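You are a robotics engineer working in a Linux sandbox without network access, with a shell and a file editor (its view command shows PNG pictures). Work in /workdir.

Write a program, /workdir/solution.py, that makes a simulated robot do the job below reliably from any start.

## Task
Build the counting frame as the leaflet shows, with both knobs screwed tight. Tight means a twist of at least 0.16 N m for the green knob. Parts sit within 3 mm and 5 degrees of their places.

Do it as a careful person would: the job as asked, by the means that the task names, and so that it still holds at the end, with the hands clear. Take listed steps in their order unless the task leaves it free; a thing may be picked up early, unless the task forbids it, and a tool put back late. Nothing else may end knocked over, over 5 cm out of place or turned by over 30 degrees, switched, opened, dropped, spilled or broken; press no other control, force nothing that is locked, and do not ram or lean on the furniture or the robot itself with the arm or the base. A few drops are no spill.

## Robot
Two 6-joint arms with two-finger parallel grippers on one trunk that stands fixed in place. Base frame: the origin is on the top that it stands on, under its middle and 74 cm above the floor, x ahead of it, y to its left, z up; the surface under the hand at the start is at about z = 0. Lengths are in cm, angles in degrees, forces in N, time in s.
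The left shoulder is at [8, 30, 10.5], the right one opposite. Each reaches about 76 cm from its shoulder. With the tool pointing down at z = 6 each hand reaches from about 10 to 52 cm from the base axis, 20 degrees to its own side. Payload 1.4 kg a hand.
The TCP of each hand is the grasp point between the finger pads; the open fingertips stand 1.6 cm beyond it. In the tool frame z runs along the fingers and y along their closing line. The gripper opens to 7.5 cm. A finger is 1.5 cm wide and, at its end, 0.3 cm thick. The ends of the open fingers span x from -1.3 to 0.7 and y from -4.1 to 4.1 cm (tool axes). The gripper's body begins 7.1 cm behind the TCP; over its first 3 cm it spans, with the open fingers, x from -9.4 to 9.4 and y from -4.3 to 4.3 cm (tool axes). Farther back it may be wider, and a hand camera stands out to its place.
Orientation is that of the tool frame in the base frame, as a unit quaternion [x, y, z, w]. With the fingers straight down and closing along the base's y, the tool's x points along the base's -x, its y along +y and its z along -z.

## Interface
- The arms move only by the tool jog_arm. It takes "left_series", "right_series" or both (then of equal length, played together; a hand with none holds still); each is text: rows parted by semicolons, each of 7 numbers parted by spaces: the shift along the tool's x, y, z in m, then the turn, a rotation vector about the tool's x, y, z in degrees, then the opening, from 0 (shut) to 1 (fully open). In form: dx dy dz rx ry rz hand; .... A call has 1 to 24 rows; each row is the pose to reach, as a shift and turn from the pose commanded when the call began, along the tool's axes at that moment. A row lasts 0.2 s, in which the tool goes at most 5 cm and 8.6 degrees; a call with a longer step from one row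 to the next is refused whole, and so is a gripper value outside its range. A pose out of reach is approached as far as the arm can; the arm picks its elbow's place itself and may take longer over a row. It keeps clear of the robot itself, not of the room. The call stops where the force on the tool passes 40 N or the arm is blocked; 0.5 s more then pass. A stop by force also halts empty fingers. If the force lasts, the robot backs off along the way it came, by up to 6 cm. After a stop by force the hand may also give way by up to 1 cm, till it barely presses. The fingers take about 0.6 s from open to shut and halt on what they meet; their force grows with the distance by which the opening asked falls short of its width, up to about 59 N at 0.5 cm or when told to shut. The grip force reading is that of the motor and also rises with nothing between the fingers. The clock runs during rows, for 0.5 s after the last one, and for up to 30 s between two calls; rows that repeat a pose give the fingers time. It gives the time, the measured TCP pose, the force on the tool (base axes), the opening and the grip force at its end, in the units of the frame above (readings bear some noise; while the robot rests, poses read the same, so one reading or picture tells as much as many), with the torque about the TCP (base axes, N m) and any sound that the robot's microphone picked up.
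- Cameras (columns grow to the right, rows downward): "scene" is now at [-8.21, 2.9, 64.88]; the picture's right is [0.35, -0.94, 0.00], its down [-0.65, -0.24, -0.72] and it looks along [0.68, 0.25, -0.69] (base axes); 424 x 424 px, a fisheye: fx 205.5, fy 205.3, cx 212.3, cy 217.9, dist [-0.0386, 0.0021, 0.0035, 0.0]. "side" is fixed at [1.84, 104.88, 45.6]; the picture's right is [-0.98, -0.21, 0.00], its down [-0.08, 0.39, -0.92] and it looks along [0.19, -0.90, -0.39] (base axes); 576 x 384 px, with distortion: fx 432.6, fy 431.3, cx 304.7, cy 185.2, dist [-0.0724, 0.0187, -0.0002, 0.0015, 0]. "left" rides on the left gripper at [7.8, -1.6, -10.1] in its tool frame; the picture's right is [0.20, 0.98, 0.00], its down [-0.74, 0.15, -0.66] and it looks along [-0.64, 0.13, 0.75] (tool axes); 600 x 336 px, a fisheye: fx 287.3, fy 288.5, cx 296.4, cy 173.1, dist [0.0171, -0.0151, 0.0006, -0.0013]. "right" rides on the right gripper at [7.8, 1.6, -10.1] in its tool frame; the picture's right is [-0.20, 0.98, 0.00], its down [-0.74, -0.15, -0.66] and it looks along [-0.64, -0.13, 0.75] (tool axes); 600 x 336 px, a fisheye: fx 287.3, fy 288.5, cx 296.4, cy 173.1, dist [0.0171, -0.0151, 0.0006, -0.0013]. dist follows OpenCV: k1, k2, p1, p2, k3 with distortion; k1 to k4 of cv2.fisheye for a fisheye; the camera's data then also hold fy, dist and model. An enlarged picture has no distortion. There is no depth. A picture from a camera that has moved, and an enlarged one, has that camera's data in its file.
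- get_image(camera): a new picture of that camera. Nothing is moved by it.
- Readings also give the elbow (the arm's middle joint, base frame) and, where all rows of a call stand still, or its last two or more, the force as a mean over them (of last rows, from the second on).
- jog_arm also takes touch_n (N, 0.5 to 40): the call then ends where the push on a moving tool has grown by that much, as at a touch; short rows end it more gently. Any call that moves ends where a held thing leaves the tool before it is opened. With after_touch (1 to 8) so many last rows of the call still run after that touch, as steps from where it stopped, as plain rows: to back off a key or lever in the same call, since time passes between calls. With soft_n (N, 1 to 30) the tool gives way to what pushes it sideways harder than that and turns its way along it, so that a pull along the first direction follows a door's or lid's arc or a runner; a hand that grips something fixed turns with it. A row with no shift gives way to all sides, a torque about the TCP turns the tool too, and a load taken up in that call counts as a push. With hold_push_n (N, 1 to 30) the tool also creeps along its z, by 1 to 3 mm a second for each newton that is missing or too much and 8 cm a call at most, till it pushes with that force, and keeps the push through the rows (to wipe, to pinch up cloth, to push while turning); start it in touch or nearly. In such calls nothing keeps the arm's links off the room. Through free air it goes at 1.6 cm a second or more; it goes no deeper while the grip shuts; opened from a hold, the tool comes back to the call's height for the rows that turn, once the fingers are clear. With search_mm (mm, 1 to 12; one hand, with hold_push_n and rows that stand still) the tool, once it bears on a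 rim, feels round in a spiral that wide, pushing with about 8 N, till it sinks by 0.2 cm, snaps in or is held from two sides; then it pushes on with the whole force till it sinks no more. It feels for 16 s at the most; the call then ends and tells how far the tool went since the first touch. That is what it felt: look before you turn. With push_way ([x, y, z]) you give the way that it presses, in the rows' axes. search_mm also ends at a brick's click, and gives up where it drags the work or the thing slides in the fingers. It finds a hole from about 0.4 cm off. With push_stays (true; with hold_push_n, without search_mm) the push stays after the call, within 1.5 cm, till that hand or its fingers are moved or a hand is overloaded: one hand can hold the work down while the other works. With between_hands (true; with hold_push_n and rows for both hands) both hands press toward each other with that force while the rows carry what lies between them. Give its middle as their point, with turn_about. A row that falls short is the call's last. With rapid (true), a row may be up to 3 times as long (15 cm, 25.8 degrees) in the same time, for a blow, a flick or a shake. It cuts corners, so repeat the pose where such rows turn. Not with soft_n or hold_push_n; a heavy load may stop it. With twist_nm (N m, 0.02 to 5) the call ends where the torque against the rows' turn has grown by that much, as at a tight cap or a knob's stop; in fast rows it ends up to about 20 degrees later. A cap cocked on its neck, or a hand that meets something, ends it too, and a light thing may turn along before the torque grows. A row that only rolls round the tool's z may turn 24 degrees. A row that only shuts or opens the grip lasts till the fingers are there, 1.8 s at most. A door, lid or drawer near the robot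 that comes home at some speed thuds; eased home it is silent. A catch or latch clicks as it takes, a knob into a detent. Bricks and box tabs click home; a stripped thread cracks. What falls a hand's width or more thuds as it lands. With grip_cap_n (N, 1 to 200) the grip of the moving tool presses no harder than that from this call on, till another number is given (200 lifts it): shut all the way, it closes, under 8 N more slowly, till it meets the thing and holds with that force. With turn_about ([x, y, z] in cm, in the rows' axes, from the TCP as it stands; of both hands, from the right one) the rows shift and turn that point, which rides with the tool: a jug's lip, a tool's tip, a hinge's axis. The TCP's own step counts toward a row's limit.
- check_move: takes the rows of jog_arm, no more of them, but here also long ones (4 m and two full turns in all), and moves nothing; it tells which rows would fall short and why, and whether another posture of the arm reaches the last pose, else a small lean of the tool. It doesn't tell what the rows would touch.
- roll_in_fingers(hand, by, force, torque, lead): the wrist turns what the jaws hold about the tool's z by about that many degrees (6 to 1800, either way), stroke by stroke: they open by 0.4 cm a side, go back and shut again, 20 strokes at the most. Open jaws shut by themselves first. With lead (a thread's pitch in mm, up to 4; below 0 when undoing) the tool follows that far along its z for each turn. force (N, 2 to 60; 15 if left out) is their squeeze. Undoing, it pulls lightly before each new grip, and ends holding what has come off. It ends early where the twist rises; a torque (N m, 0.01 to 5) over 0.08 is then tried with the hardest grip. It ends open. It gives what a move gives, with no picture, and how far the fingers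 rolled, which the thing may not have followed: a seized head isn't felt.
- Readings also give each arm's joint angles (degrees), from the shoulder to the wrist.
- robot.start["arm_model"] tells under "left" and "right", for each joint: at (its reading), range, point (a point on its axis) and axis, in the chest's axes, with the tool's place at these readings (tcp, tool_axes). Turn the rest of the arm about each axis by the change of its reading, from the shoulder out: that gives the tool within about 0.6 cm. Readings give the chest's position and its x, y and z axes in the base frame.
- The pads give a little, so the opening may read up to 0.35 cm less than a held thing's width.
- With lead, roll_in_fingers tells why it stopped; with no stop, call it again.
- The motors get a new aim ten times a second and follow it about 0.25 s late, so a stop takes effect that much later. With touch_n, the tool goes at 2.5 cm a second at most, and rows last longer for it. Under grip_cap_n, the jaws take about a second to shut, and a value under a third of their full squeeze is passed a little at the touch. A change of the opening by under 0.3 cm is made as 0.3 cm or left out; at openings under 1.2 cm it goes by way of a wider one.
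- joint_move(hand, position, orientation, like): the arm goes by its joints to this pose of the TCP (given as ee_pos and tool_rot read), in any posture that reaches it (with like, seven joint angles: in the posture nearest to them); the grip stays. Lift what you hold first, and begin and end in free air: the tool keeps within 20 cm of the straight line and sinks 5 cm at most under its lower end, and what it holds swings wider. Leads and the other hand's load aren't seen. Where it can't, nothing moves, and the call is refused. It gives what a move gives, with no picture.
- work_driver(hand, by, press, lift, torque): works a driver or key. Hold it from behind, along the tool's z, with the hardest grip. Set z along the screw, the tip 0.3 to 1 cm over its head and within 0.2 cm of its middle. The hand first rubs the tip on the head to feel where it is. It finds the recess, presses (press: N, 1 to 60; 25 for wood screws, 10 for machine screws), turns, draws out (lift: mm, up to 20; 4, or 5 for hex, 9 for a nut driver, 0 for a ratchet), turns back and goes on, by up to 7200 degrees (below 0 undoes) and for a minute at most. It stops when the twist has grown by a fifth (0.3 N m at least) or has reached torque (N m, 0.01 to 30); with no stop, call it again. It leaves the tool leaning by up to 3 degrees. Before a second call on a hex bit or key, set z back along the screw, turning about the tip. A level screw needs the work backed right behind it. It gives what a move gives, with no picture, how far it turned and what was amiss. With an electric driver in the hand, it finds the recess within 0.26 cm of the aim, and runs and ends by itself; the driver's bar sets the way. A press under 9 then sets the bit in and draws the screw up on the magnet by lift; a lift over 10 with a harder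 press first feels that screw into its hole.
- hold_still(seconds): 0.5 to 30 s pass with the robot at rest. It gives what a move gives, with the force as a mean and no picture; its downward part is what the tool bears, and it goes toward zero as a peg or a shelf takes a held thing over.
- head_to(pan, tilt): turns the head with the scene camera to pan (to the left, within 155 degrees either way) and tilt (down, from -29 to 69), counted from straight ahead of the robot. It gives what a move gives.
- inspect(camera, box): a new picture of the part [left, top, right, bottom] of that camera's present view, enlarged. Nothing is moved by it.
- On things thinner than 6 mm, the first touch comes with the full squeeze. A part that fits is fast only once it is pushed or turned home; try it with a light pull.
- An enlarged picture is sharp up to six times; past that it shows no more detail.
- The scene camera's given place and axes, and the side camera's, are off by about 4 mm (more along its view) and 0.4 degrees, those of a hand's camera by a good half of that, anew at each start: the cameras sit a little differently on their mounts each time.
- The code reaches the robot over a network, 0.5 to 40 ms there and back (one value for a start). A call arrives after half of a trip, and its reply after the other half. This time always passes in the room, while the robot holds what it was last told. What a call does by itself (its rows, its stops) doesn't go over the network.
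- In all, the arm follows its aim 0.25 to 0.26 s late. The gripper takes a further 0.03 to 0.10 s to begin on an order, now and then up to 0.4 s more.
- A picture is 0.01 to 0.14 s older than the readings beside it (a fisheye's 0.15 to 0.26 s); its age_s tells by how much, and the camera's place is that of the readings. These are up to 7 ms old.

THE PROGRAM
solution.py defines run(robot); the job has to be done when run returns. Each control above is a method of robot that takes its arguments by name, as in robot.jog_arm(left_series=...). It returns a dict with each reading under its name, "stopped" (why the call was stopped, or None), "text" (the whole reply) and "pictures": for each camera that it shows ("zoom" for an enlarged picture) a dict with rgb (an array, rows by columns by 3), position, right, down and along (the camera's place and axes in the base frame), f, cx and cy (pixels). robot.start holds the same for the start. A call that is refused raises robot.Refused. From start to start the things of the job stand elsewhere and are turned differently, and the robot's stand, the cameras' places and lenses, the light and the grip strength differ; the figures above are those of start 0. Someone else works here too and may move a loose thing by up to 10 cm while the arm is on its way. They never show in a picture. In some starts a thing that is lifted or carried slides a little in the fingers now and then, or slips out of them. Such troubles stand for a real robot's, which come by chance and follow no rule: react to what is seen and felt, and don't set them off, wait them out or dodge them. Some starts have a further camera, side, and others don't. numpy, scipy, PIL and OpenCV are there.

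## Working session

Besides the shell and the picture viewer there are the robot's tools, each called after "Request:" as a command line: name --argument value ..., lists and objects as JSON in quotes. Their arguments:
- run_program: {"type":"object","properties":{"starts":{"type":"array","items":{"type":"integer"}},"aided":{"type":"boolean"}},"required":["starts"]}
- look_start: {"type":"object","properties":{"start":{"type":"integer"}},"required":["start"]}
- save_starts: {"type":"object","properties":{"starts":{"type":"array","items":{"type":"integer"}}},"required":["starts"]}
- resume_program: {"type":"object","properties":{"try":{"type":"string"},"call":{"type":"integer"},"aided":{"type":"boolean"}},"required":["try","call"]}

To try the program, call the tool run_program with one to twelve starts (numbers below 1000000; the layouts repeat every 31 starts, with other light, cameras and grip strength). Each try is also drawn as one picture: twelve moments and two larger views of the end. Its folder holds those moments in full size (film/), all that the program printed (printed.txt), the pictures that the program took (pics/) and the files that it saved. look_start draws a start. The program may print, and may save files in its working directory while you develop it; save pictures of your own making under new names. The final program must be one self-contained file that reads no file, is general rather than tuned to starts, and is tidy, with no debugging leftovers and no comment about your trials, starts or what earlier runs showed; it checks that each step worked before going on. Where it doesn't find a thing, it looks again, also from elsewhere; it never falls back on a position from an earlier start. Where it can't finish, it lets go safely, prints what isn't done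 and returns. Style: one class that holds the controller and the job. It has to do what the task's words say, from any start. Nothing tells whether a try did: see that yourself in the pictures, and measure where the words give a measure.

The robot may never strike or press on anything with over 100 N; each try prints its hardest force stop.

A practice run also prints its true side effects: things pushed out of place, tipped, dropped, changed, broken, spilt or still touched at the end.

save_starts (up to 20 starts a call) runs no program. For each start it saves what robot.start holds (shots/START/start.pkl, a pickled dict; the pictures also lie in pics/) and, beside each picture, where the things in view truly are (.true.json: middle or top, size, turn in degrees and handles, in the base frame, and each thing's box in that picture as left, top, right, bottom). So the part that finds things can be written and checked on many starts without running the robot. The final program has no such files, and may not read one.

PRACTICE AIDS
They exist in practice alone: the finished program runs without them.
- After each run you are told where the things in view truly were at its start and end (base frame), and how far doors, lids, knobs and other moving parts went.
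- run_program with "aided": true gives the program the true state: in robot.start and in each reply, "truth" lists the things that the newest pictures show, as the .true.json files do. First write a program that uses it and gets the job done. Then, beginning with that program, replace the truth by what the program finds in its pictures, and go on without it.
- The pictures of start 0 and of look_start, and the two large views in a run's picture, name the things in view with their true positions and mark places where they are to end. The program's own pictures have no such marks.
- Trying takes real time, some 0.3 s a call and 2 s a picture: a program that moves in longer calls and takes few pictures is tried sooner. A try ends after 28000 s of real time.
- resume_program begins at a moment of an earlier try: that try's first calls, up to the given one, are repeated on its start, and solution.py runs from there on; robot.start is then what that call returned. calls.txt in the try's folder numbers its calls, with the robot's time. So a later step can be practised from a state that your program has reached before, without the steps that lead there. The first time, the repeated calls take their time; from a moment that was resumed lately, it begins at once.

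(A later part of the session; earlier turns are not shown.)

```bash
cd /workdir; ls -R runs/003_start3; cat runs/003_start3/calls.txt; head -50 runs/003_start3/printed.txt; python3 - <<'E'
import cv2,numpy as np,glob
fs=sorted(glob.glob('/workdir/runs/003_start3/pics/*zoom*.png'))
ims=[cv2.resize(cv2.imread(f),(640,640),interpolation=cv2.INTER_CUBIC) for f in fs]
cv2.imwrite('/tmp/a.png',np.vstack([np.hstack(ims[k*3:k*3+3]) for k in range(2)]))
E
```

```text
runs/003_start3:
calls.txt
film
film.png
pics
printed.txt
solution.py

runs/003_start3/film:
00_0s.png
01_0s.png
02_0s.png
03_1s.png
04_1s.png
05_1s.png
06_1s.png
07_1s.png
08_1s.png
09_1s.png
10_1s.png
11_1s.png

runs/003_start3/pics:
000_left.json
000_left.png
000_right.json
000_right.png
000_scene.json
000_scene.png
000_side.json
000_side.png
002_scene.json
002_scene.png
003_zoom.json
003_zoom.png
004_zoom.json
004_zoom.png
005_zoom.json
005_zoom.png
006_zoom.json
006_zoom.png
007_zoom.json
007_zoom.png
008_zoom.json
008_zoom.png
1 1.3 s head_to
2 1.3 s get_image
3 1.3 s inspect
4 1.3 s inspect
5 1.3 s inspect
6 1.4 s inspect
7 1.4 s inspect
8 1.4 s inspect
dict_keys(['stopped', 'text', 't', 'left_ee_pos', 'left_tool_rot', 'left_wrist_force', 'left_torque', 'left_gripper_width', 'left_grip_force', 'left_joint angles', 'left_elbow', 'right_ee_pos', 'right_tool_rot', 'right_wrist_force', 'right_torque', 'right_gripper_width', 'right_grip_force', 'right_joint angles', 'right_elbow', 'chest position', 'chest axes', 'head pan, tilt', 'pictures'])
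t: 1.3
left_ee_pos: [39.74, 29.29, 11.15]
left_tool_rot: [-0.004, 1.0, -0.007, -0.005]
left_wrist_force: [-0.4, 0.1, 0.2]
left_torque: [0.01, 0.03, 0.02]
left_gripper_width: 7.5
left_grip_force: 0.0
left_joint angles: [0.7, 25.0, 0.0, 77.1, 78.5, 89.2, 1.0]
left_elbow: [19.2, 29.79, 34.4]
right_ee_pos: [39.88, -29.44, 11.99]
right_tool_rot: [-0.007, 1.0, 0.005, -0.011]
right_wrist_force: [-0.4, -0.1, -0.4]
right_torque: [0.0, 0.04, 0.02]
right_gripper_width: 7.5
right_grip_force: 0.2
right_joint angles: [0.7, 26.3, 0.0, 73.6, 81.5, 89.4, -0.2]
right_elbow: [19.71, -29.81, 34.21]
chest position: [0.0, 0.01, 10.5]
chest axes: [[1.0, 0.0, 0.0], [0.0, 1.0, 0.0], [0.0, 0.0, 1.0]]
head pan, tilt: [0.0, 35.1]
taken
2.44 times; it has an f, cx and cy of its own {'position': array([-7.09,  0.  , 66.2 ]), 'right': array([ 7.e-04, -1.e+00,  0.e+00]), 'down': array([-5.749e-01, -4.000e-04, -8.182e-01]), 'along': array([ 8.182e-01,  6.000e-04, -5.749e-01]), 'f': 500.4, 'cx': 203.3, 'cy': 322.4, 'age_s': 0.209, 'rgb': (424, 424, 3)}
4.78 times; it has an f, cx and cy of its own {'position': array([-7.09,  0.  , 66.21]), 'right': array([ 7.e-04, -1.e+00,  0.e+00]), 'down': array([-5.749e-01, -4.000e-04, -8.182e-01]), 'along': array([ 8.182e-01,  6.000e-04, -5.749e-01]), 'f': 982.6, 'cx': 384.7, 'cy': 462.3, 'age_s': 0.229, 'rgb': (424, 424, 3)}
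4.83 times; it has an f, cx and cy of its own {'position': array([-7.09,  0.  , 66.21]), 'right': array([ 7.e-04, -1.e+00,  0.e+00]), 'down': array([-5.749e-01, -4.000e-04, -8.183e-01]), 'along': array([ 8.183e-01,  6.000e-04, -5.749e-01]), 'f': 991.6, 'cx': 62.7, 'cy': 463.4, 'age_s': 0.206, 'rgb': (424, 424, 3)}
5.01 times; it has an f, cx and cy of its own {'position': array([-7.09,  0.  , 66.21]), 'right': array([ 7.e-04, -1.e+00,  0.e+00]), 'down': array([-5.748e-01, -4.000e-04, -8.183e-01]), 'along': array([ 8.183e-01,  6.000e-04, -5.748e-01]), 'f': 1029.4, 'cx': 384.8, 'cy': 254.5, 'age_s': 0.216, 'rgb': (424, 424, 3)}
5.05 times; it has an f, cx and cy of its own {'position': array([-7.09,  0.  , 66.21]), 'right': array([ 7.e-04, -1.e+00,  0.e+00]), 'down': array([-5.748e-01, -4.000e-04, -8.183e-01]), 'along': array([ 8.183e-01,  6.000e-04, -5.748e-01]), 'f': 1037.6, 'cx': 62.9, 'cy': 254.5, 'age_s': 0.203, 'rgb': (424, 424, 3)}
2.21 times; it has an f, cx and cy of its own {'position': array([-7.09,  0.  , 66.21]), 'right': array([ 7.e-04, -1.e+00,  0.e+00]), 'down': array([-5.748e-01, -4.000e-04, -8.183e-01]), 'along': array([ 8.183e-01,  6.000e-04, -5.748e-01]), 'f': 453.2, 'cx': 171.1, 'cy': 8.0, 'age_s': 0.213, 'rgb': (424, 424, 3)}
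```

View /tmp/a.png

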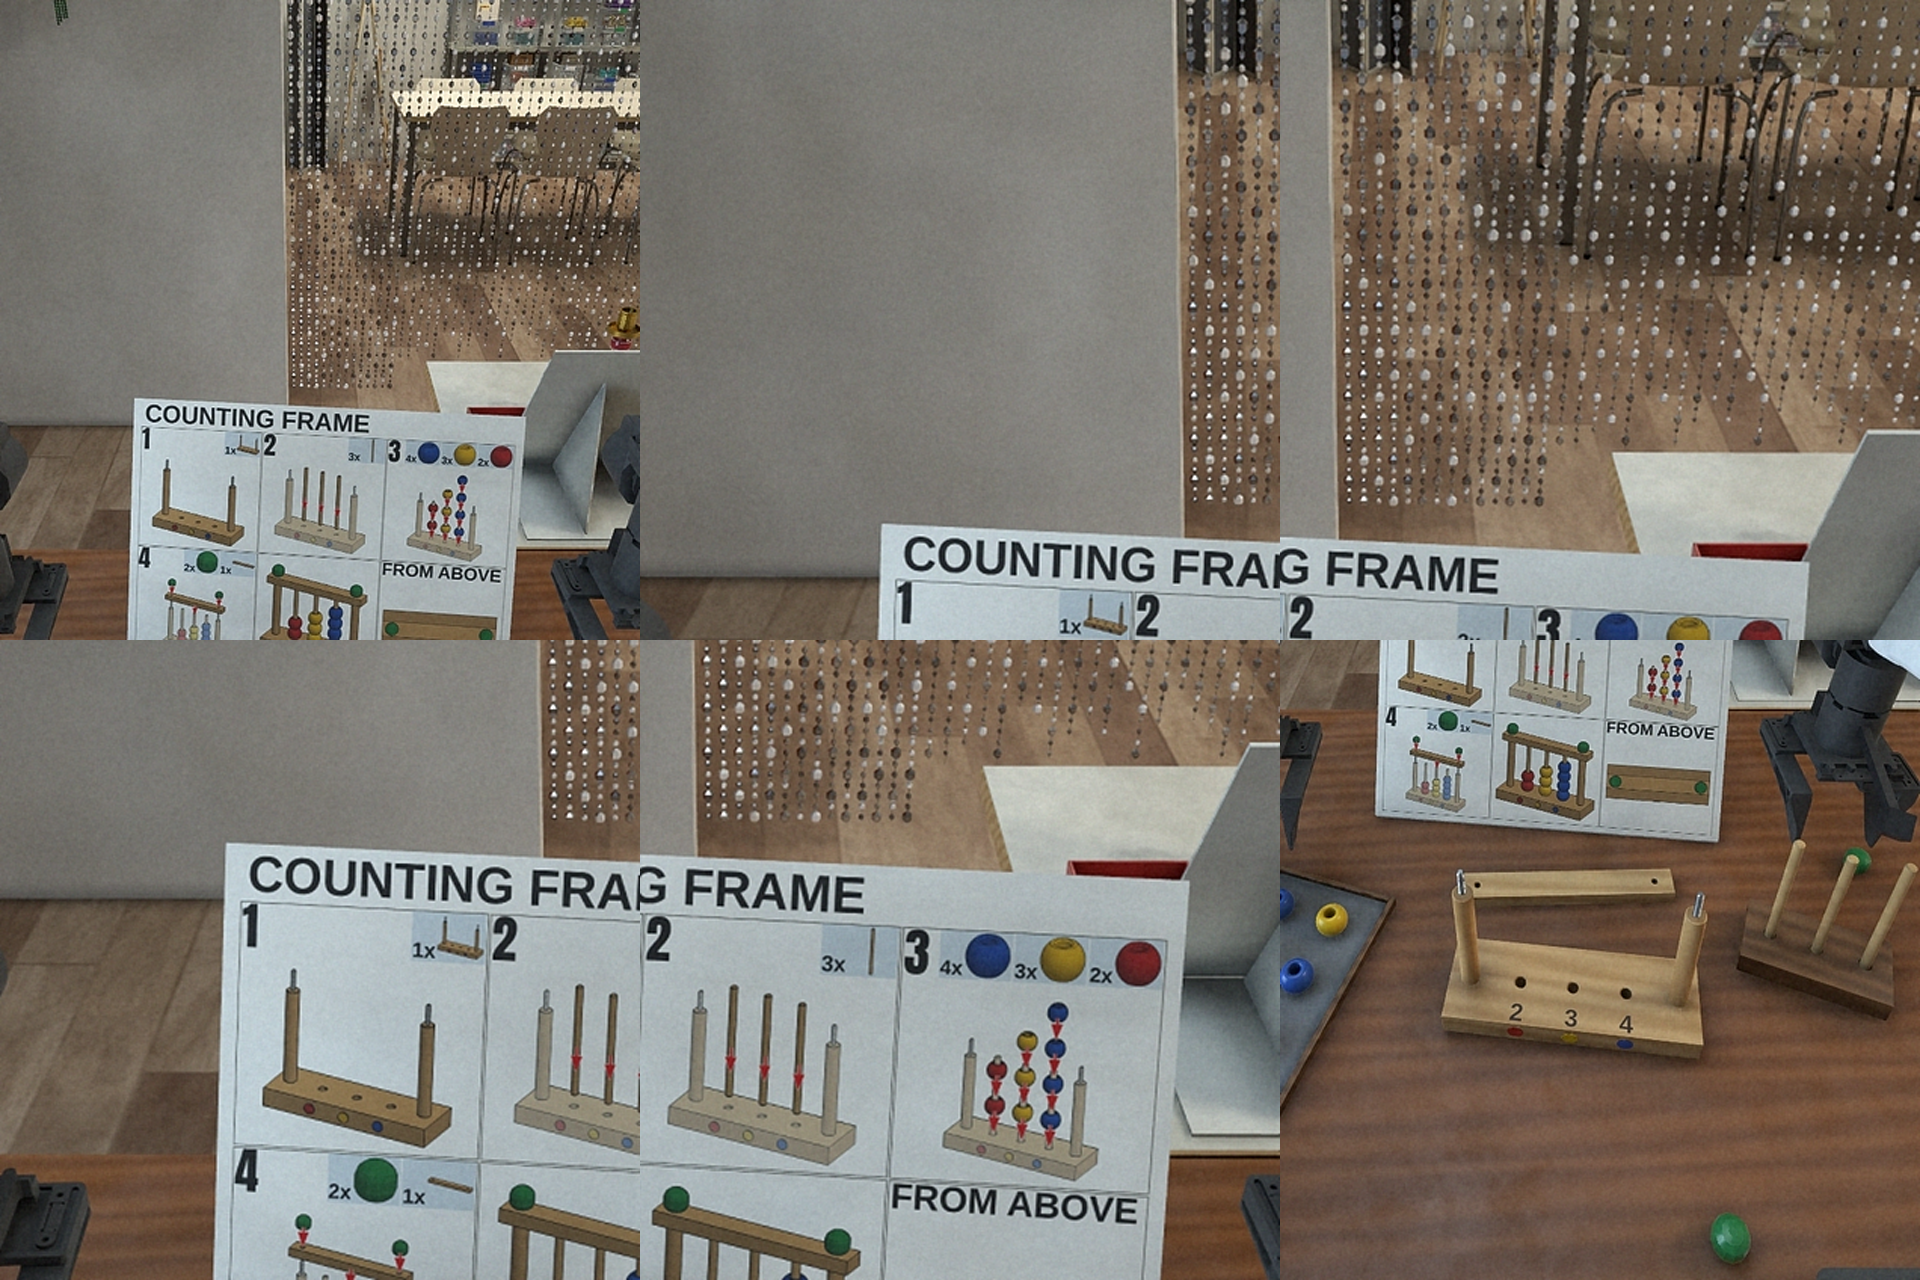

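```bash
cd /workdir; cat > solution.py <<'E'
import numpy as np, cv2
def proj(p,X):
    d=np.asarray(X,float)-p['position']
    x,y,z=d@p['right'],d@p['down'],d@p['along']
    if p.get('model')=='fisheye':
        r=np.hypot(x,y); th=np.arctan2(r,z); k=p['dist']
        t=th*(1+k[0]*th**2+k[1]*th**4+k[2]*th**6+k[3]*th**8)
        return p['cx']+p['f']*t*x/r,p['cy']+p['fy']*t*y/r
    return p['cx']+p['f']*x/z,p['cy']+p.get('fy',p['f'])*y/z
def run(robot):
    T={}
    for t in robot.start['truth']: T.setdefault(t['name'],[]).append(t)
    print(robot.start['truth'][:1])
    def look(X,half):
        pan=np.degrees(np.arctan2(X[1],X[0]+10)); tilt=min(69,np.degrees(np.arctan2(63-X[2],np.hypot(X[0]+10,X[1]))))
        robot.head_to(pan=float(pan),tilt=float(tilt))
        p=robot.get_image(camera='scene')['pictures']['scene']
        u,v=proj(p,X)
        z=robot.inspect(camera='scene',box=[int(u-half),int(v-half),int(u+half),int(v+half)])
        print(z['text'])
    b=T['counting frame base'][0]['centre']
    look(b,45)
    look([b[0],b[1],2],30)
    look(T['top rail'][0]['centre'],40)
    look(T['wooden rod'][1]['centre'],35)
E
```

```text
(no output)
```

Request:
run_program --starts '[0,6,9]' --aided true

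```text
start 0: the program ran to its end; ended at 5 s after 12 calls; force stops 0; side effects: none; picture: runs/004_start0/film.png
truly, at the start (base frame, cm): counting frame base middle [20.0, -1.2, 9.3], turned 74.0 degrees; wooden rod middle [36.1, 1.7, 8.5], turned -99.0 degrees; wooden rod middle [35.4, -2.8, 8.5], turned -99.0 degrees; wooden rod middle [34.8, -7.2, 8.5], turned -99.0 degrees; red wooden bead middle [24.2, 50.7, 1.8], turned -105.0 degrees; red wooden bead middle [16.4, 46.1, 1.8], turned -105.0 degrees; yellow wooden bead middle [19.7, 58.5, 1.8], turned -105.0 degrees; yellow wooden bead middle [28.8, 42.9, 1.8], turned -105.0 degrees; yellow wooden bead middle [25.9, 56.9, 1.8], turned -105.0 degrees; blue wooden bead middle [18.1, 52.3, 1.8], turned -105.0 degrees; blue wooden bead middle [22.6, 44.5, 1.8], turned -105.0 degrees; blue wooden bead middle [32.1, 55.2, 1.8], turned -105.0 degrees; blue wooden bead middle [30.4, 49.0, 1.8], turned -105.0 degrees; top rail middle [37.8, 20.9, 0.9], turned -75.0 degrees; green knob middle [16.0, 20.3, 1.2], turned 100.0 degrees; green knob middle [37.0, -17.0, 1.2], turned 162.0 degrees
truly, at the end (base frame, cm): counting frame base middle [20.0, -1.2, 9.3], turned 74.0 degrees; wooden rod middle [36.1, 1.7, 8.5], turned -99.0 degrees; wooden rod middle [35.4, -2.8, 8.5], turned -99.0 degrees; wooden rod middle [34.8, -7.2, 8.5], turned -99.0 degrees; red wooden bead middle [24.2, 50.7, 1.8], turned -105.0 degrees; red wooden bead middle [16.4, 46.1, 1.8], turned -105.0 degrees; yellow wooden bead middle [19.7, 58.5, 1.8], turned -105.0 degrees; yellow wooden bead middle [28.8, 42.9, 1.8], turned -105.0 degrees; yellow wooden bead middle [25.9, 56.9, 1.8], turned -105.0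 degrees; blue wooden bead middle [18.1, 52.3, 1.8], turned -105.0 degrees; blue wooden bead middle [22.6, 44.5, 1.8], turned -105.0 degrees; blue wooden bead middle [32.1, 55.2, 1.8], turned -105.0 degrees; blue wooden bead middle [30.4, 49.0, 1.8], turned -105.0 degrees; top rail middle [37.8, 20.9, 0.9], turned -75.0 degrees; green knob middle [16.0, 20.3, 1.2], turned 100.0 degrees; green knob middle [37.0, -17.0, 1.2], turned 162.0 degrees
[{'name': 'counting frame base', 'centre': [20.0, -1.2, 9.3], 'size': [23.6, 8.0, 18.6], 'yaw': 74.0, 'tilt': 0, 'foot_top_z': [0.0, 18.6]}]
4.53 times; it has an f, cx and cy of its own
6.95 times; it has an f, cx and cy of its own
5.11 times; it has an f, cx and cy of its own
5.91 times; it has an f, cx and cy of its own

start 6: the program ran to its end; ended at 5 s after 12 calls; force stops 0; side effects: none; picture: runs/004_start6/film.png
truly, at the start (base frame, cm): counting frame base middle [22.1, 16.9, 9.3], turned 15.0 degrees; wooden rod middle [35.5, 0.2, 8.5], turned -61.0 degrees; wooden rod middle [37.7, -3.8, 8.5], turned -61.0 degrees; wooden rod middle [39.9, -7.7, 8.5], turned -61.0 degrees; red wooden bead middle [24.6, 50.7, 1.8], turned -74.0 degrees; red wooden bead middle [20.2, 42.7, 1.8], turned -74.0 degrees; yellow wooden bead middle [16.6, 55.0, 1.8], turned -74.0 degrees; yellow wooden bead middle [32.5, 46.3, 1.8], turned -74.0 degrees; yellow wooden bead middle [22.8, 56.8, 1.8], turned -74.0 degrees; blue wooden bead middle [18.4, 48.9, 1.8], turned -74.0 degrees; blue wooden bead middle [26.3, 44.5, 1.8], turned -74.0 degrees; blue wooden bead middle [28.9, 58.6, 1.8], turned -74.0 degrees; blue wooden bead middle [30.7, 52.4, 1.8], turned -74.0 degrees; top rail middle [42.0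, 18.7, 0.9], turned 76.0 degrees; green knob middle [16.5, -9.9, 1.2], turned 136.0 degrees; green knob middle [18.4, 1.4, 1.2], turned -112.0 degrees
truly, at the end (base frame, cm): counting frame base middle [22.1, 16.9, 9.3], turned 15.0 degrees; wooden rod middle [35.5, 0.2, 8.5], turned -61.0 degrees; wooden rod middle [37.7, -3.8, 8.5], turned -61.0 degrees; wooden rod middle [39.9, -7.7, 8.5], turned -61.0 degrees; red wooden bead middle [24.6, 50.7, 1.8], turned -74.0 degrees; red wooden bead middle [20.2, 42.7, 1.8], turned -74.0 degrees; yellow wooden bead middle [16.6, 55.0, 1.8], turned -74.0 degrees; yellow wooden bead middle [32.5, 46.3, 1.8], turned -74.0 degrees; yellow wooden bead middle [22.8, 56.8, 1.8], turned -74.0 degrees; blue wooden bead middle [18.4, 48.9, 1.8], turned -74.0 degrees; blue wooden bead middle [26.3, 44.5, 1.8], turned -74.0 degrees; blue wooden bead middle [28.9, 58.6, 1.8], turned -74.0 degrees; blue wooden bead middle [30.7, 52.4, 1.8], turned -74.0 degrees; top rail middle [42.0, 18.7, 0.9], turned 76.0 degrees; green knob middle [16.5, -9.9, 1.2], turned 136.0 degrees; green knob middle [18.4, 1.4, 1.2], turned -112.0 degrees
[{'name': 'counting frame base', 'centre': [22.1, 16.9, 9.3], 'size': [23.6, 8.0, 18.6], 'yaw': 15.0, 'tilt': 0, 'foot_top_z': [0.0, 18.6]}]
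4.50 times; it has an f, cx and cy of its own
6.92 times; it has an f, cx and cy of its own
5.12 times; it has an f, cx and cy of its own
5.90 times; it has an f, cx and cy of its own

start 9: the program ran to its end; ended at 5 s after 12 calls; force stops 0; side effects: none; picture: runs/004_start9/film.png
truly, at the start (base frame, cm): counting frame base middle [21.9, -2.6, 9.3], turned 138.0 degrees; wooden rod middle [35.3, -27.9, 8.5], turned -88.0 degrees; wooden rod middle [35.9, -32.3, 8.5], turned -84.0 degrees; wooden rod middle [35.3, -36.9, 8.5], turned -88.0 degrees; red wooden bead middle [27.5, 26.7, 1.8], turned -109.0 degrees; red wooden bead middle [19.4, 22.8, 1.8], turned -109.0 degrees; yellow wooden bead middle [23.5, 34.9, 1.8], turned -109.0 degrees; yellow wooden bead middle [31.5, 18.6, 1.8], turned -109.0 degrees; yellow wooden bead middle [29.6, 32.8, 1.8], turned -109.0 degrees; blue wooden bead middle [21.4, 28.8, 1.8], turned -109.0 degrees; blue wooden bead middle [25.4, 20.7, 1.8], turned -109.0 degrees; blue wooden bead middle [35.6, 30.7, 1.8], turned -109.0 degrees; blue wooden bead middle [33.5, 24.7, 1.8], turned -109.0 degrees; top rail middle [41.8, -8.6, 0.9], turned 102.0 degrees; green knob middle [26.2, -26.0, 1.2], turned 131.0 degrees; green knob middle [26.0, -31.8, 1.2], turned -166.0 degrees
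truly, at the end (base frame, cm): counting frame base middle [21.9, -2.6, 9.3], turned 138.0 degrees; wooden rod middle [35.3, -27.9, 8.5], turned -88.0 degrees; wooden rod middle [35.9, -32.3, 8.5], turned -84.0 degrees; wooden rod middle [35.3, -36.9, 8.5], turned -88.0 degrees; red wooden bead middle [27.5, 26.7, 1.8], turned -109.0 degrees; red wooden bead middle [19.4, 22.8, 1.8], turned -109.0 degrees; yellow wooden bead middle [23.5, 34.9, 1.8], turned -109.0 degrees; yellow wooden bead middle [31.5, 18.6, 1.8], turned -109.0 degrees; yellow wooden bead middle [29.6, 32.8, 1.8], turned -109.0 degrees; blue wooden bead middle [21.4, 28.8, 1.8], turned -109.0 degrees; blue wooden bead middle [25.4, 20.7, 1.8], turned -109.0 degrees; blue wooden bead middle [35.6, 30.7, 1.8], turned -109.0 degrees; blue wooden bead middle [33.5, 24.7, 1.8], turned -109.0 degrees; top rail middle [41.8, -8.6, 0.9], turned 102.0 degrees; green knob middle [26.2, -26.0, 1.2], turned 131.0 degrees; green knob middle [26.0, -31.8, 1.2], turned -166.0 degrees
[{'name': 'counting frame base', 'centre': [21.9, -2.6, 9.3], 'size': [23.6, 8.0, 18.6], 'yaw': 138.0, 'tilt': 0, 'foot_top_z': [0.0, 18.6]}]
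4.53 times; it has an f, cx and cy of its own
6.94 times; it has an f, cx and cy of its own
5.13 times; it has an f, cx and cy of its own
5.87 times; it has an f, cx and cy of its own
```

```bash
cd /workdir; cat > mont.py <<'E'
import cv2,numpy as np,glob,sys
def mont(fs,cols,w,out='/tmp/a.png',label=True):
    ims=[]
    for f in fs:
        i=cv2.imread(f) if isinstance(f,str) else f
        h=int(round(i.shape[0]*w/i.shape[1]))
        i=cv2.resize(i,(w,h),interpolation=cv2.INTER_CUBIC if w>i.shape[1] else cv2.INTER_AREA)
        if label and isinstance(f,str): cv2.putText(i,'/'.join(f.split('/')[-3::2]),(3,14),0,0.45,(0,255,255),1)
        ims.append(i)
    rows=[]
    for k in range(0,len(ims),cols):
        r=ims[k:k+cols]; H=max(i.shape[0] for i in r)
        R=np.zeros((H,w*cols,3),np.uint8)
        for j,i in enumerate(r): R[:i.shape[0],j*w:(j+1)*w]=i
        rows.append(R)
    cv2.imwrite(out,np.vstack(rows))
if __name__=='__main__':
    mont(sys.argv[3:],int(sys.argv[1]),int(sys.argv[2]))
E
python3 mont.py 4 480 runs/004_start*/pics/*zoom.png
```

```text
(no output)
```

View /tmp/a.png

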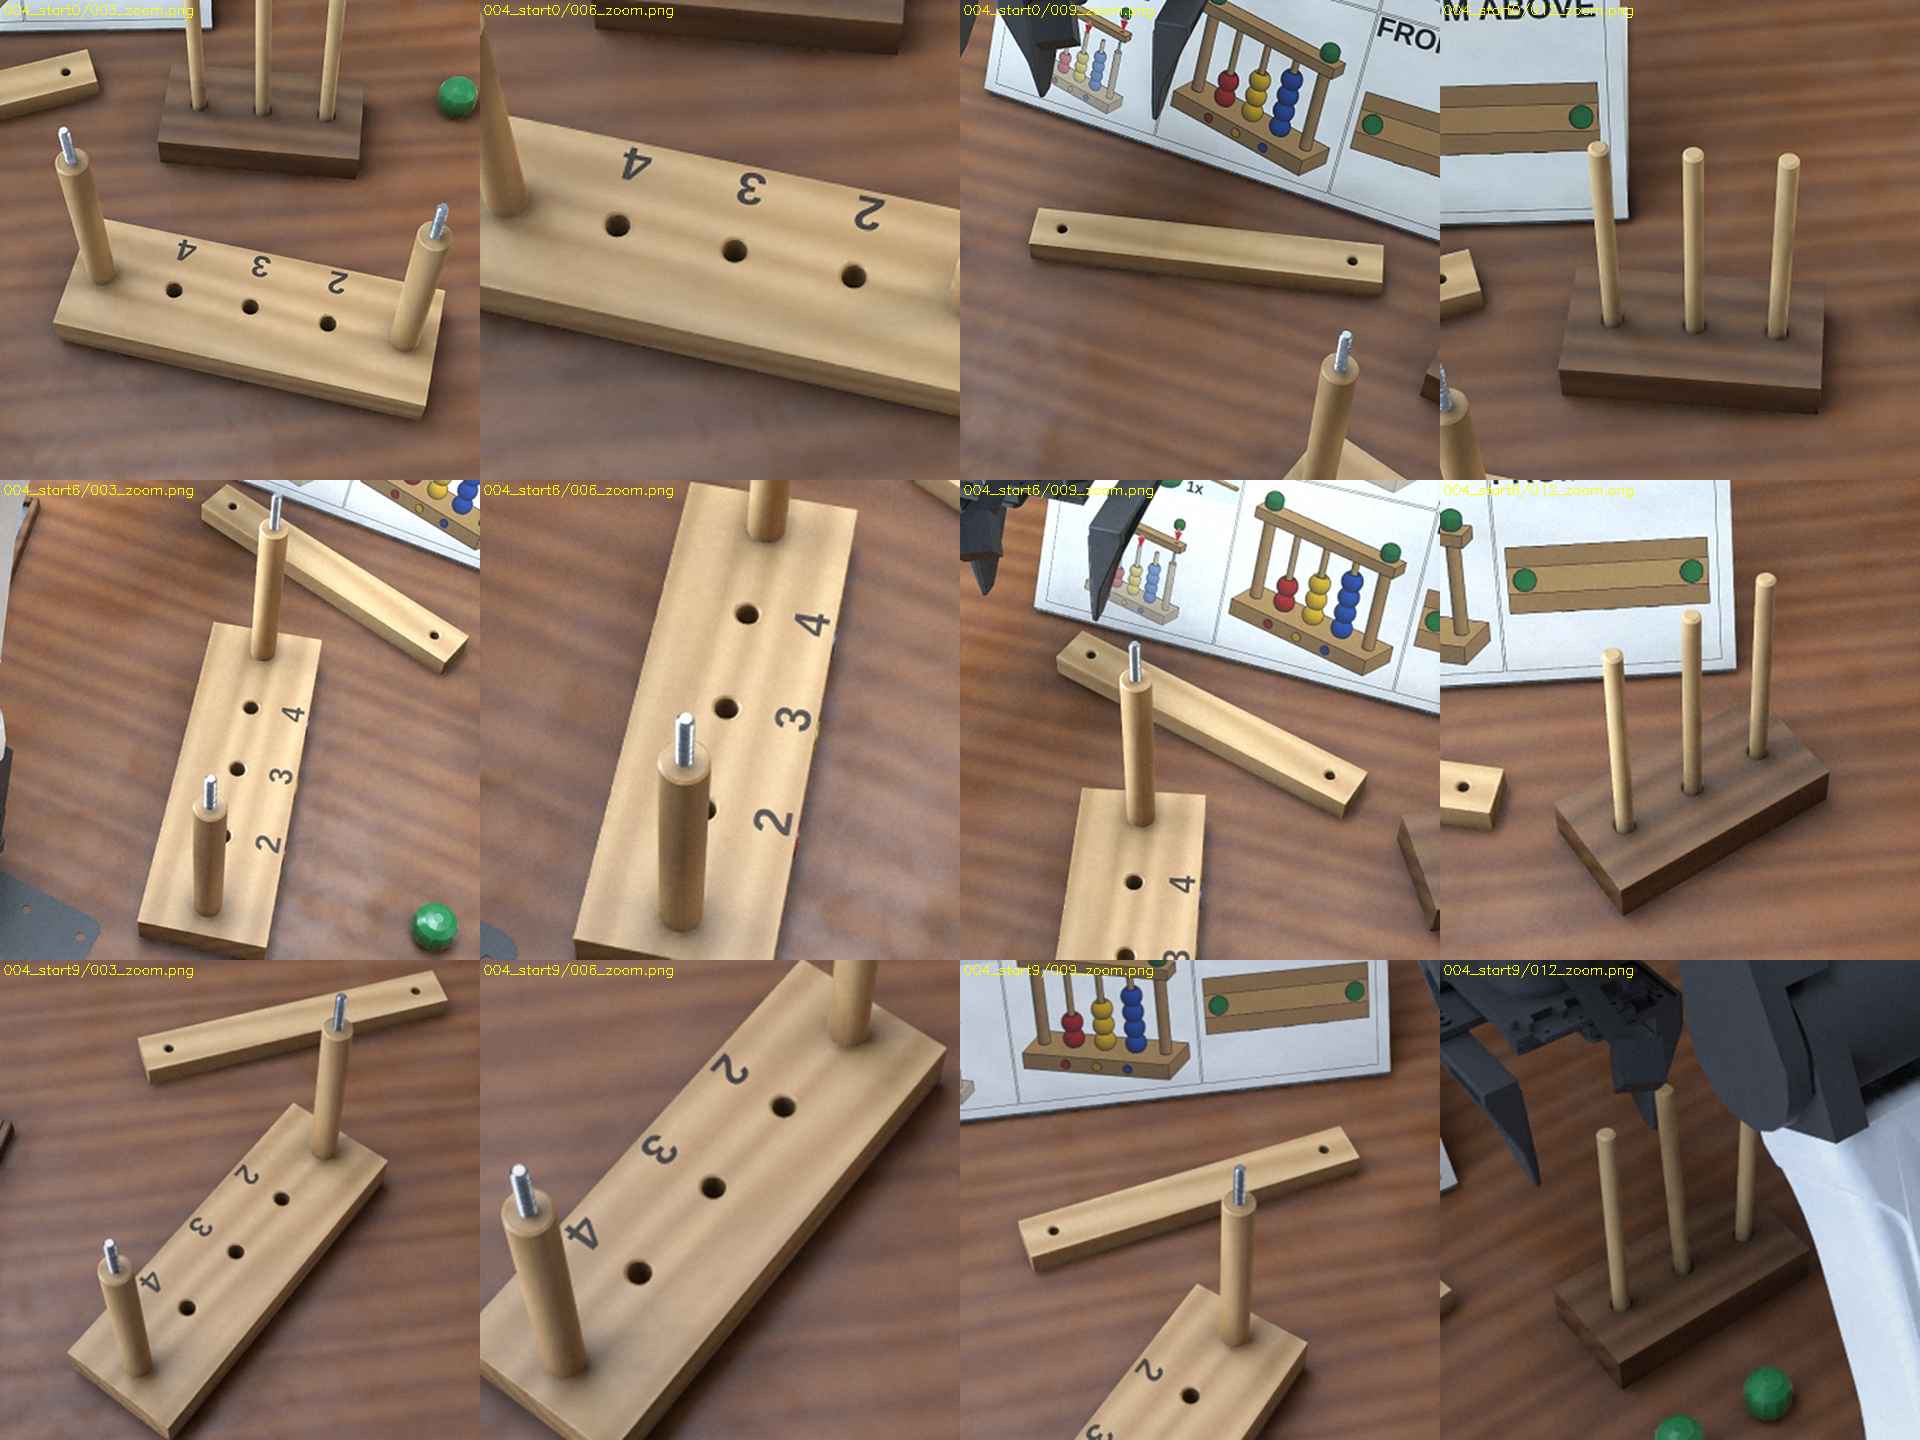

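```bash
cd /workdir; cat > kin.py <<'E'
import numpy as np, pickle
from scipy.spatial.transform import Rotation as Rot
class Kin:
    def __init__(s,m,chest):
        idx=[0,1,3,4,5,6]
        s.at=np.array(m['at'])[idx]; s.rng=np.array(m['range'])[idx]
        s.pt=np.array(m['point'])[idx]+chest; s.ax=np.array(m['axis'])[idx]; s.ax/=np.linalg.norm(s.ax,axis=1)[:,None]
        s.p0=np.array(m['tcp'])+chest; s.R0=Rot.from_matrix(np.array(m['tool_axes']).T).as_matrix()
    def fk(s,q,jac=False):
        R=np.eye(3); t=np.zeros(3); A=[];P=[]
        for i in range(6):
            A.append(R@s.ax[i]); P.append(R@s.pt[i]+t)
            Ri=Rot.from_rotvec(s.ax[i]*np.radians(q[i]-s.at[i])).as_matrix()
            t=t+R@(s.pt[i]-Ri@s.pt[i]); R=R@Ri
        p=R@s.p0+t; Rr=R@s.R0
        if not jac: return p,Rr
        A=np.array(A);P=np.array(P)
        return p,Rr,np.vstack([np.cross(A,p-P).T,A.T]),P
    def ik(s,p,R,q=None):
        q=np.array(s.at if q is None else q,float)
        for _ in range(60):
            pp,RR,J,_=s.fk(q,True)
            e=np.r_[p-pp,Rot.from_matrix(R@RR.T).as_rotvec()]
            if np.abs(e).max()<1e-4: return q,True
            W=np.array([1,1,1,20,20,20.])
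            d=np.degrees(np.linalg.solve((J*W[:,None]).T@(J*W[:,None])+0.3*np.eye(6),(J*W[:,None]).T@(e*W)))
            q+=d*min(1,25/np.abs(d).max())
        return q,False
def toolR(az,tilt,roll=0):
    R0=np.diag([-1.,1,-1])
    return Rot.from_euler('z',az,degrees=True).as_matrix()@Rot.from_euler('y',-tilt,degrees=True).as_matrix()@Rot.from_euler('z',roll,degrees=True).as_matrix()@R0
if __name__=='__main__':
    s=pickle.load(open('shots/0/start.pkl','rb'))
    k=Kin(s['arm_model']['left'],np.array(s['chest position']))
    print(k.fk(k.at), s['left_ee_pos'])
    for roll in (0,90):
      print('roll',roll,'min tilt for (z, r), q4<=87')
      rs=range(12,64,4)
      print('     ',*[f'{r:3d}' for r in rs])
      for z in (2,6,10,14,16,18,19,20,22,25,30):
        row=[]
        for r in rs:
            ok=None;q=None
            for t in range(-20,90):
                q,g=k.ik(np.array([6+r,30,z]),toolR(0,t,roll),q)
                if not g: q=None; continue
                if (q>k.rng[:,0]+1).all() and (q<k.rng[:,1]-1).all(): ok=t;break
            row.append(ok)
        print(f'{z:4d} ',*[f'{r:3d}' if r is not None else '  -' for r in row])
E
python3 kin.py
```

```text
(array([39.85, 29.31, 11.44]), array([[-0.99994903, -0.00580387, -0.00826195],
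       [-0.00569514,  0.99989766, -0.01312359],
       [ 0.00833727, -0.01307586, -0.99987975]])) [39.84, 29.28, 11.45]
roll 0 min tilt for (z, r), q4<=87
       12  16  20  24  28  32  36  40  44  48  52  56  60
   2  -20 -20 -20 -20 -20 -20 -18 -11  -4   4  13  22  31
   6  -20 -20 -20 -20 -20 -18 -12  -6   0   8  16  25  34
  10  -20 -20 -20 -20 -15 -11  -6  -1   5  12  20  29  38
  14   -7 -10 -10  -9  -6  -3   1   5  11  17  25  34  42
  16    3  -2  -4  -4  -2   1   5   9  14  20  28  36  44
  18   12   5   2   2   3   5   8  12  17  23  31  39  46
  19   15   8   5   4   5   7  10  14  19  25  32  40  48
  20   19  12   8   7   8   9  12  16  20  26  34  41  49
  22   25  18  14  12  12  13  16  19  24  29  37  44  52
  25   33  26  22  19  19  20  22  25  29  35  42  49  56
  30   45  38  34  31  30  30  32  34  38  44  50  57  64
roll 90 min tilt for (z, r), q4<=87
       12  16  20  24  28  32  36  40  44  48  52  56  60
   2  -20 -20 -20 -20 -20 -20 -20 -16 -11  -4   3  12  21
   6  -20 -20 -20 -20 -20 -20 -16 -11  -6   0   7  15  24
  10  -18 -20 -20 -19 -16 -13 -10  -5  -1   5  11  19  28
  14    3  -5  -8  -8  -7  -5  -3   1   5  10  16  24  32
  16   12   2  -2  -3  -3  -1   1   4   8  12  18  26  34
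  18   21   9   4   2   2   3   4   7  11  15  21  29  37
  19    -  12   7   4   4   5   6   9  12  17  22  30  38
  20    -  15  10   7   6   7   8  11  14  18  24  31  39
  22    -  21  15  12  10  11  12  14  17  21  27  34  42
  25    -  29  22  18  17  16  17  19  22  26  32  39  46
  30    -  45  33  29  27  26  26  28  30  34  40  47  54
```

```bash
cd /workdir; cat > dev.py <<'E'
import numpy as np, cv2, time, pickle, sys
from scipy.spatial.transform import Rotation as Rot
sys.path.insert(0,'/workdir')
from kin import *
np.set_printoptions(precision=2,suppress=True,linewidth=170)
def proj(p,X):
    d=np.asarray(X,float)-p['position']
    x,y,z=d@p['right'],d@p['down'],d@p['along']
    if p.get('model')=='fisheye':
        r=np.hypot(x,y); th=np.arctan2(r,z); k=p['dist']
        t=th*(1+k[0]*th**2+k[1]*th**4+k[2]*th**6+k[3]*th**8)
        return np.stack([p['cx']+p['f']*t*x/r,p['cy']+p['fy']*t*y/r],-1)
    return np.stack([p['cx']+p['f']*x/z,p['cy']+p.get('fy',p['f'])*y/z],-1)
class D:
    def __init__(s,robot):
        s.r=robot; s.last=robot.start
        s.kin={h:Kin(robot.start['arm_model'][h],np.array(robot.start['chest position'])) for h in('left','right')} if 'arm_model' in robot.start else None
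        s.cmd={h:s.pose(h) for h in('left','right')}
        s.grip={'left':1,'right':1}; s.log=[]; s.n=0
    def call(s,name,**k):
        t=time.time(); r=getattr(s.r,name)(**k); s.n+=1
        if 'left_ee_pos' in r: s.last=r
        s.log.append((s.n,name,k,{a:b for a,b in r.items() if a!='pictures'},time.time()-t))
        return r
    def save(s): pickle.dump(s.log,open('log.pkl','wb'))
    def pose(s,h): return np.array(s.last[h+'_ee_pos']),Rot.from_quat(s.last[h+'_tool_rot']).as_matrix()
    def q(s,h): return np.array(s.last[h+'_joint angles'])[[0,1,3,4,5,6]]
    def go(s,h,p,R=None,g=None,step=2.5,ast=6,hold=0,n=None,**k):
        p0,R0=s.cmd[h]; p=np.array(p,float); R=R0 if R is None else R
        if g is not None: s.grip[h]=g
        d=R0.T@(p-p0); w=np.degrees(Rot.from_matrix(R0.T@R).as_rotvec())
        n=n or int(max(1,np.ceil(np.linalg.norm(d)/step),np.ceil(np.linalg.norm(w)/ast)))
        if n+hold>24:
            s.go(h,(p+p0)/2,R0@Rot.from_rotvec(np.radians(w/2)).as_matrix(),None,step,ast,**k); return s.go(h,p,R,None,step,ast,hold,**k)
        fr=list(np.arange(1,n+1)/n)+[1]*hold
        rows=';'.join(' '.join(f'{v:.5f}' for v in [*(d*f/100),*(w*f),s.grip[h]]) for f in fr)
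        r=s.call('jog_arm',**{h+'_series':rows},**k)
        s.cmd[h]=(p,R)
        return r
    def err(s,h):
        p,R=s.pose(h); p0,R0=s.cmd[h]
        return p-p0,np.degrees(Rot.from_matrix(R@R0.T).as_rotvec())
    def jm(s,h,p,R):
        r=s.call('joint_move',hand=h,position=[float(v) for v in p],orientation=[float(v) for v in Rot.from_matrix(R).as_quat()])
        s.cmd[h]=(np.array(p,float),R); return r
    def look(s,X):
        pan=np.degrees(np.arctan2(X[1],X[0]+10)); tilt=min(69,np.degrees(np.arctan2(63-X[2],np.hypot(X[0]+10,X[1]))))
        s.call('head_to',pan=float(pan),tilt=float(tilt))
    def zoom(s,cam,X,half,p=None):
        p=p or s.call('get_image',camera=cam)['pictures'][cam]
        u,v=proj(p,X)
        return s.call('inspect',camera=cam,box=[int(u-half),int(v-half),int(u+half),int(v+half)])['pictures']['zoom']
E
cat > solution.py <<'E'
import sys; sys.path.insert(0,'/workdir')
from dev import *
def run(robot):
    d=D(robot); h='left'
    r=d.go(h,[35,29,18],toolR(0,15))
    print(r['text']); print(list(r['pictures']), d.log[-1][-1], d.err(h))
    r=d.jm(h,[30,20,20],toolR(-20,20)); print(r['text'][:300],d.log[-1][-1], d.err(h))
    for dp in ([0,0,0],[0,0,0],[.2,0,0],[.2,0,0],[.2,0,0],[.2,0,0],[.2,0,0],[-.2,0,0],[-.2,0,0],[-.2,0,0],[-.2,0,0],[-.2,0,0],[-.2,0,0],[0,.2,0],[0,.2,0],[0,.2,0],[0,.2,0],[0,.2,0],[0,-.2,0],[0,-.2,0],[0,-.2,0],[0,-.2,0],[0,-.2,0],[0,-.2,0],[0,0,.2],[0,0,.2],[0,0,.2],[0,0,.2],[0,0,.2],[0,0,-.2],[0,0,-.2],[0,0,-.2],[0,0,-.2],[0,0,-.2],[0,0,-.2]):
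        r=d.go(h,d.cmd[h][0]+dp)
        print(dp,r['t'],d.pose(h)[0],*d.err(h),d.q(h),r[h+'_wrist_force'],round(d.log[-1][-1],2))
    for i in range(3):
        r=d.call('hold_still',seconds=1); print(r['t'],d.pose(h)[0],*d.err(h),d.q(h),r[h+'_wrist_force'],round(d.log[-1][-1],2))
    d.zoom('side',d.pose(h)[0]+[-3,0,6],80)
    d.look(d.pose(h)[0]); d.zoom('scene',d.pose(h)[0]+[-3,0,6],60)
    d.go(h,[30,20,20],toolR(-90,20),g=0.3)
    d.zoom('side',d.pose(h)[0]+[0,3,6],80)
    d.zoom('scene',d.pose(h)[0]+[0,3,6],60)
    p=d.call('get_image',camera='left')['pictures']['left']
    d.zoom('left',d.pose(h)[0],80,p)
    print([(l[1],round(l[-1],2)) for l in d.log[-14:]])
    d.save()
E
```

```text
(no output)
```

Request:
run_program --starts '[3]'

```text
start 3: the program ran to its end; ended at 36 s after 52 calls; force stops 0; side effects: none; picture: runs/005_start3/film.png
truly, at the start (base frame, cm): counting frame base middle [29.0, -3.1, 9.3], turned -96.0 degrees; wooden rod middle [34.9, -23.3, 8.5], turned -111.0 degrees; wooden rod middle [33.2, -27.5, 8.5], turned -111.0 degrees; wooden rod middle [32.0, -32.0, 8.5], turned -112.0 degrees; red wooden bead middle [32.4, 29.9, 1.8], turned -107.0 degrees; red wooden bead middle [24.5, 25.6, 1.8], turned -107.0 degrees; yellow wooden bead middle [28.2, 37.8, 1.8], turned -107.0 degrees; yellow wooden bead middle [36.7, 21.9, 1.8], turned -107.0 degrees; yellow wooden bead middle [34.3, 36.0, 1.8], turned -107.0 degrees; blue wooden bead middle [26.3, 31.7, 1.8], turned -107.0 degrees; blue wooden bead middle [30.6, 23.7, 1.8], turned -107.0 degrees; blue wooden bead middle [40.4, 34.1, 1.8], turned -107.0 degrees; blue wooden bead middle [38.6, 28.0, 1.8], turned -107.0 degrees; top rail middle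 [41.5, -2.8, 0.9], turned -88.0 degrees; green knob middle [10.9, -14.1, 1.2], turned 178.0 degrees; green knob middle [45.0, -36.3, 1.2], turned 166.0 degrees
truly, at the end (base frame, cm): counting frame base middle [29.0, -3.1, 9.3], turned -96.0 degrees; wooden rod middle [34.9, -23.3, 8.5], turned -111.0 degrees; wooden rod middle [33.2, -27.5, 8.5], turned -111.0 degrees; wooden rod middle [32.0, -32.0, 8.5], turned -112.0 degrees; red wooden bead middle [32.4, 29.9, 1.8], turned -107.0 degrees; red wooden bead middle [24.5, 25.6, 1.8], turned -107.0 degrees; yellow wooden bead middle [28.2, 37.8, 1.8], turned -107.0 degrees; yellow wooden bead middle [36.7, 21.9, 1.8], turned -107.0 degrees; yellow wooden bead middle [34.3, 36.0, 1.8], turned -107.0 degrees; blue wooden bead middle [26.3, 31.7, 1.8], turned -107.0 degrees; blue wooden bead middle [30.6, 23.7, 1.8], turned -107.0 degrees; blue wooden bead middle [40.4, 34.1, 1.8], turned -107.0 degrees; blue wooden bead middle [38.6, 28.0, 1.8], turned -107.0 degrees; top rail middle [41.5, -2.8, 0.9], turned -88.0 degrees; green knob middle [10.9, -14.1, 1.2], turned 178.0 degrees; green knob middle [45.0, -36.3, 1.2], turned 166.0 degrees
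] [3.5, 1.1, 2.1] 0.42
[0, -0.2, 0] 18.0 [29.92 20.29 19.95] [ 0.12  0.09 -0.05] [-0.22  0.27 -0.39] [22.  -9.3 95.8 73.7 90.3  1.6] [2.5, 1.8, 0.7] 0.2
[0, -0.2, 0] 18.7 [29.85 20.07 19.96] [ 0.05  0.07 -0.04] [-0.33  0.29 -0.41] [22.5 -9.3 95.8 73.7 90.3  2. ] [1.9, 1.6, 1.4] 0.19
[0, -0.2, 0] 19.4 [29.76 19.91 19.96] [-0.04  0.11 -0.04] [-0.31  0.4  -0.41] [22.8 -9.3 95.8 73.7 90.4  2.4] [1.0, 1.7, -0.3] 0.23
[0, 0, 0.2] 20.1 [29.76 19.86 19.98] [-0.04  0.06 -0.22] [-0.31  0.4  -0.41] [23.  -9.3 95.7 73.7 90.4  2.5] [-1.8, 2.0, -2.8] 0.2
[0, 0, 0.2] 20.9 [29.76 19.86 19.99] [-0.04  0.06 -0.41] [-0.31  0.4  -0.41] [23.  -9.3 95.7 73.8 90.4  2.5] [-0.6, 1.2, -4.2] 0.21
[0, 0, 0.2] 21.6 [29.71 19.88 20.15] [-0.09  0.08 -0.45] [-0.44  0.29 -0.45] [23.  -9.3 95.3 74.1 90.4  2.5] [-2.1, 2.1, -4.0] 0.22
[0, 0, 0.2] 22.3 [29.74 19.85 20.42] [-0.06  0.05 -0.38] [-0.48  0.07 -0.44] [23.  -9.3 94.7 74.5 90.4  2.5] [-3.3, 3.0, -4.7] 0.22
[0, 0, 0.2] 23.0 [29.75 19.85 20.8 ] [-0.05  0.05 -0.2 ] [-0.54 -0.26 -0.43] [23.  -9.3 93.8 75.1 90.4  2.5] [-3.1, 3.2, -4.2] 0.4
[0, 0, -0.2] 23.7 [29.7  19.86 20.8 ] [-0.1   0.06  0.  ] [-0.52 -0.15 -0.44] [23.  -9.3 93.8 75.2 90.4  2.6] [-1.7, 2.7, -1.5] 0.22
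[0, 0, -0.2] 24.4 [29.7  19.86 20.8 ] [-0.1   0.06  0.2 ] [-0.52 -0.15 -0.44] [23.  -9.3 93.8 75.2 90.4  2.6] [0.0, 1.3, 0.4] 0.22
[0, 0, -0.2] 25.1 [29.7  19.85 20.79] [-0.1   0.05  0.39] [-0.52 -0.15 -0.44] [23.  -9.3 93.8 75.2 90.4  2.6] [1.1, 0.5, 2.7] 0.21
[0, 0, -0.2] 25.8 [29.65 19.85 20.55] [-0.15  0.05  0.35] [-0.46  0.18 -0.45] [23.  -9.3 94.4 74.9 90.4  2.6] [1.7, -0.1, 3.3] 0.24
[0, 0, -0.2] 26.6 [29.69 19.83 20.39] [-0.11  0.03  0.39] [-0.46  0.18 -0.45] [23.  -9.3 94.8 74.5 90.4  2.6] [2.0, 0.4, 3.0] 0.22
[0, 0, -0.2] 27.3 [29.75 19.81 20.19] [-0.05  0.01  0.39] [-0.46  0.18 -0.45] [23.  -9.3 95.3 74.1 90.4  2.6] [2.8, 0.7, 3.1] 0.21
28.8 [29.75 19.81 20.18] [-0.05  0.01  0.38] [-0.46  0.18 -0.45] [23.1 -9.3 95.3 74.  90.4  2.6] [2.9, -0.1, 4.4] 0.35
30.3 [29.75 19.8  20.17] [-0.05  0.    0.37] [-0.46  0.18 -0.45] [23.1 -9.3 95.3 74.  90.4  2.6] [2.1, 0.4, 3.7] 0.69
31.8 [29.74 19.8  20.16] [-0.06  0.    0.36] [-0.44  0.29 -0.45] [23.1 -9.3 95.3 74.  90.4  2.6] [2.5, -1.0, 3.2] 0.39
[('hold_still', 0.69), ('hold_still', 0.39), ('get_image', 0.59), ('inspect', 0.55), ('head_to', 0.4), ('get_image', 0.6), ('inspect', 0.41), ('jog_arm', 0.83), ('get_image', 0.56), ('inspect', 0.46), ('get_image', 0.49), ('inspect', 0.43), ('get_image', 0.96), ('inspect', 0.69)]
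```

```bash
cd /workdir; ls runs/*/pics | tail -40
```

```text
006_zoom.json
006_zoom.png
008_scene.json
008_scene.png
009_zoom.json
009_zoom.png
011_scene.json
011_scene.png
012_zoom.json
012_zoom.png

runs/005_start3/pics:
000_left.json
000_left.png
000_right.json
000_right.png
000_scene.json
000_scene.png
000_side.json
000_side.png
046_side.json
046_side.png
047_zoom.json
047_zoom.png
049_scene.json
049_scene.png
050_zoom.json
050_zoom.png
052_side.json
052_side.png
053_zoom.json
053_zoom.png
054_scene.json
054_scene.png
055_zoom.json
055_zoom.png
056_left.json
056_left.png
057_zoom.json
057_zoom.png
```

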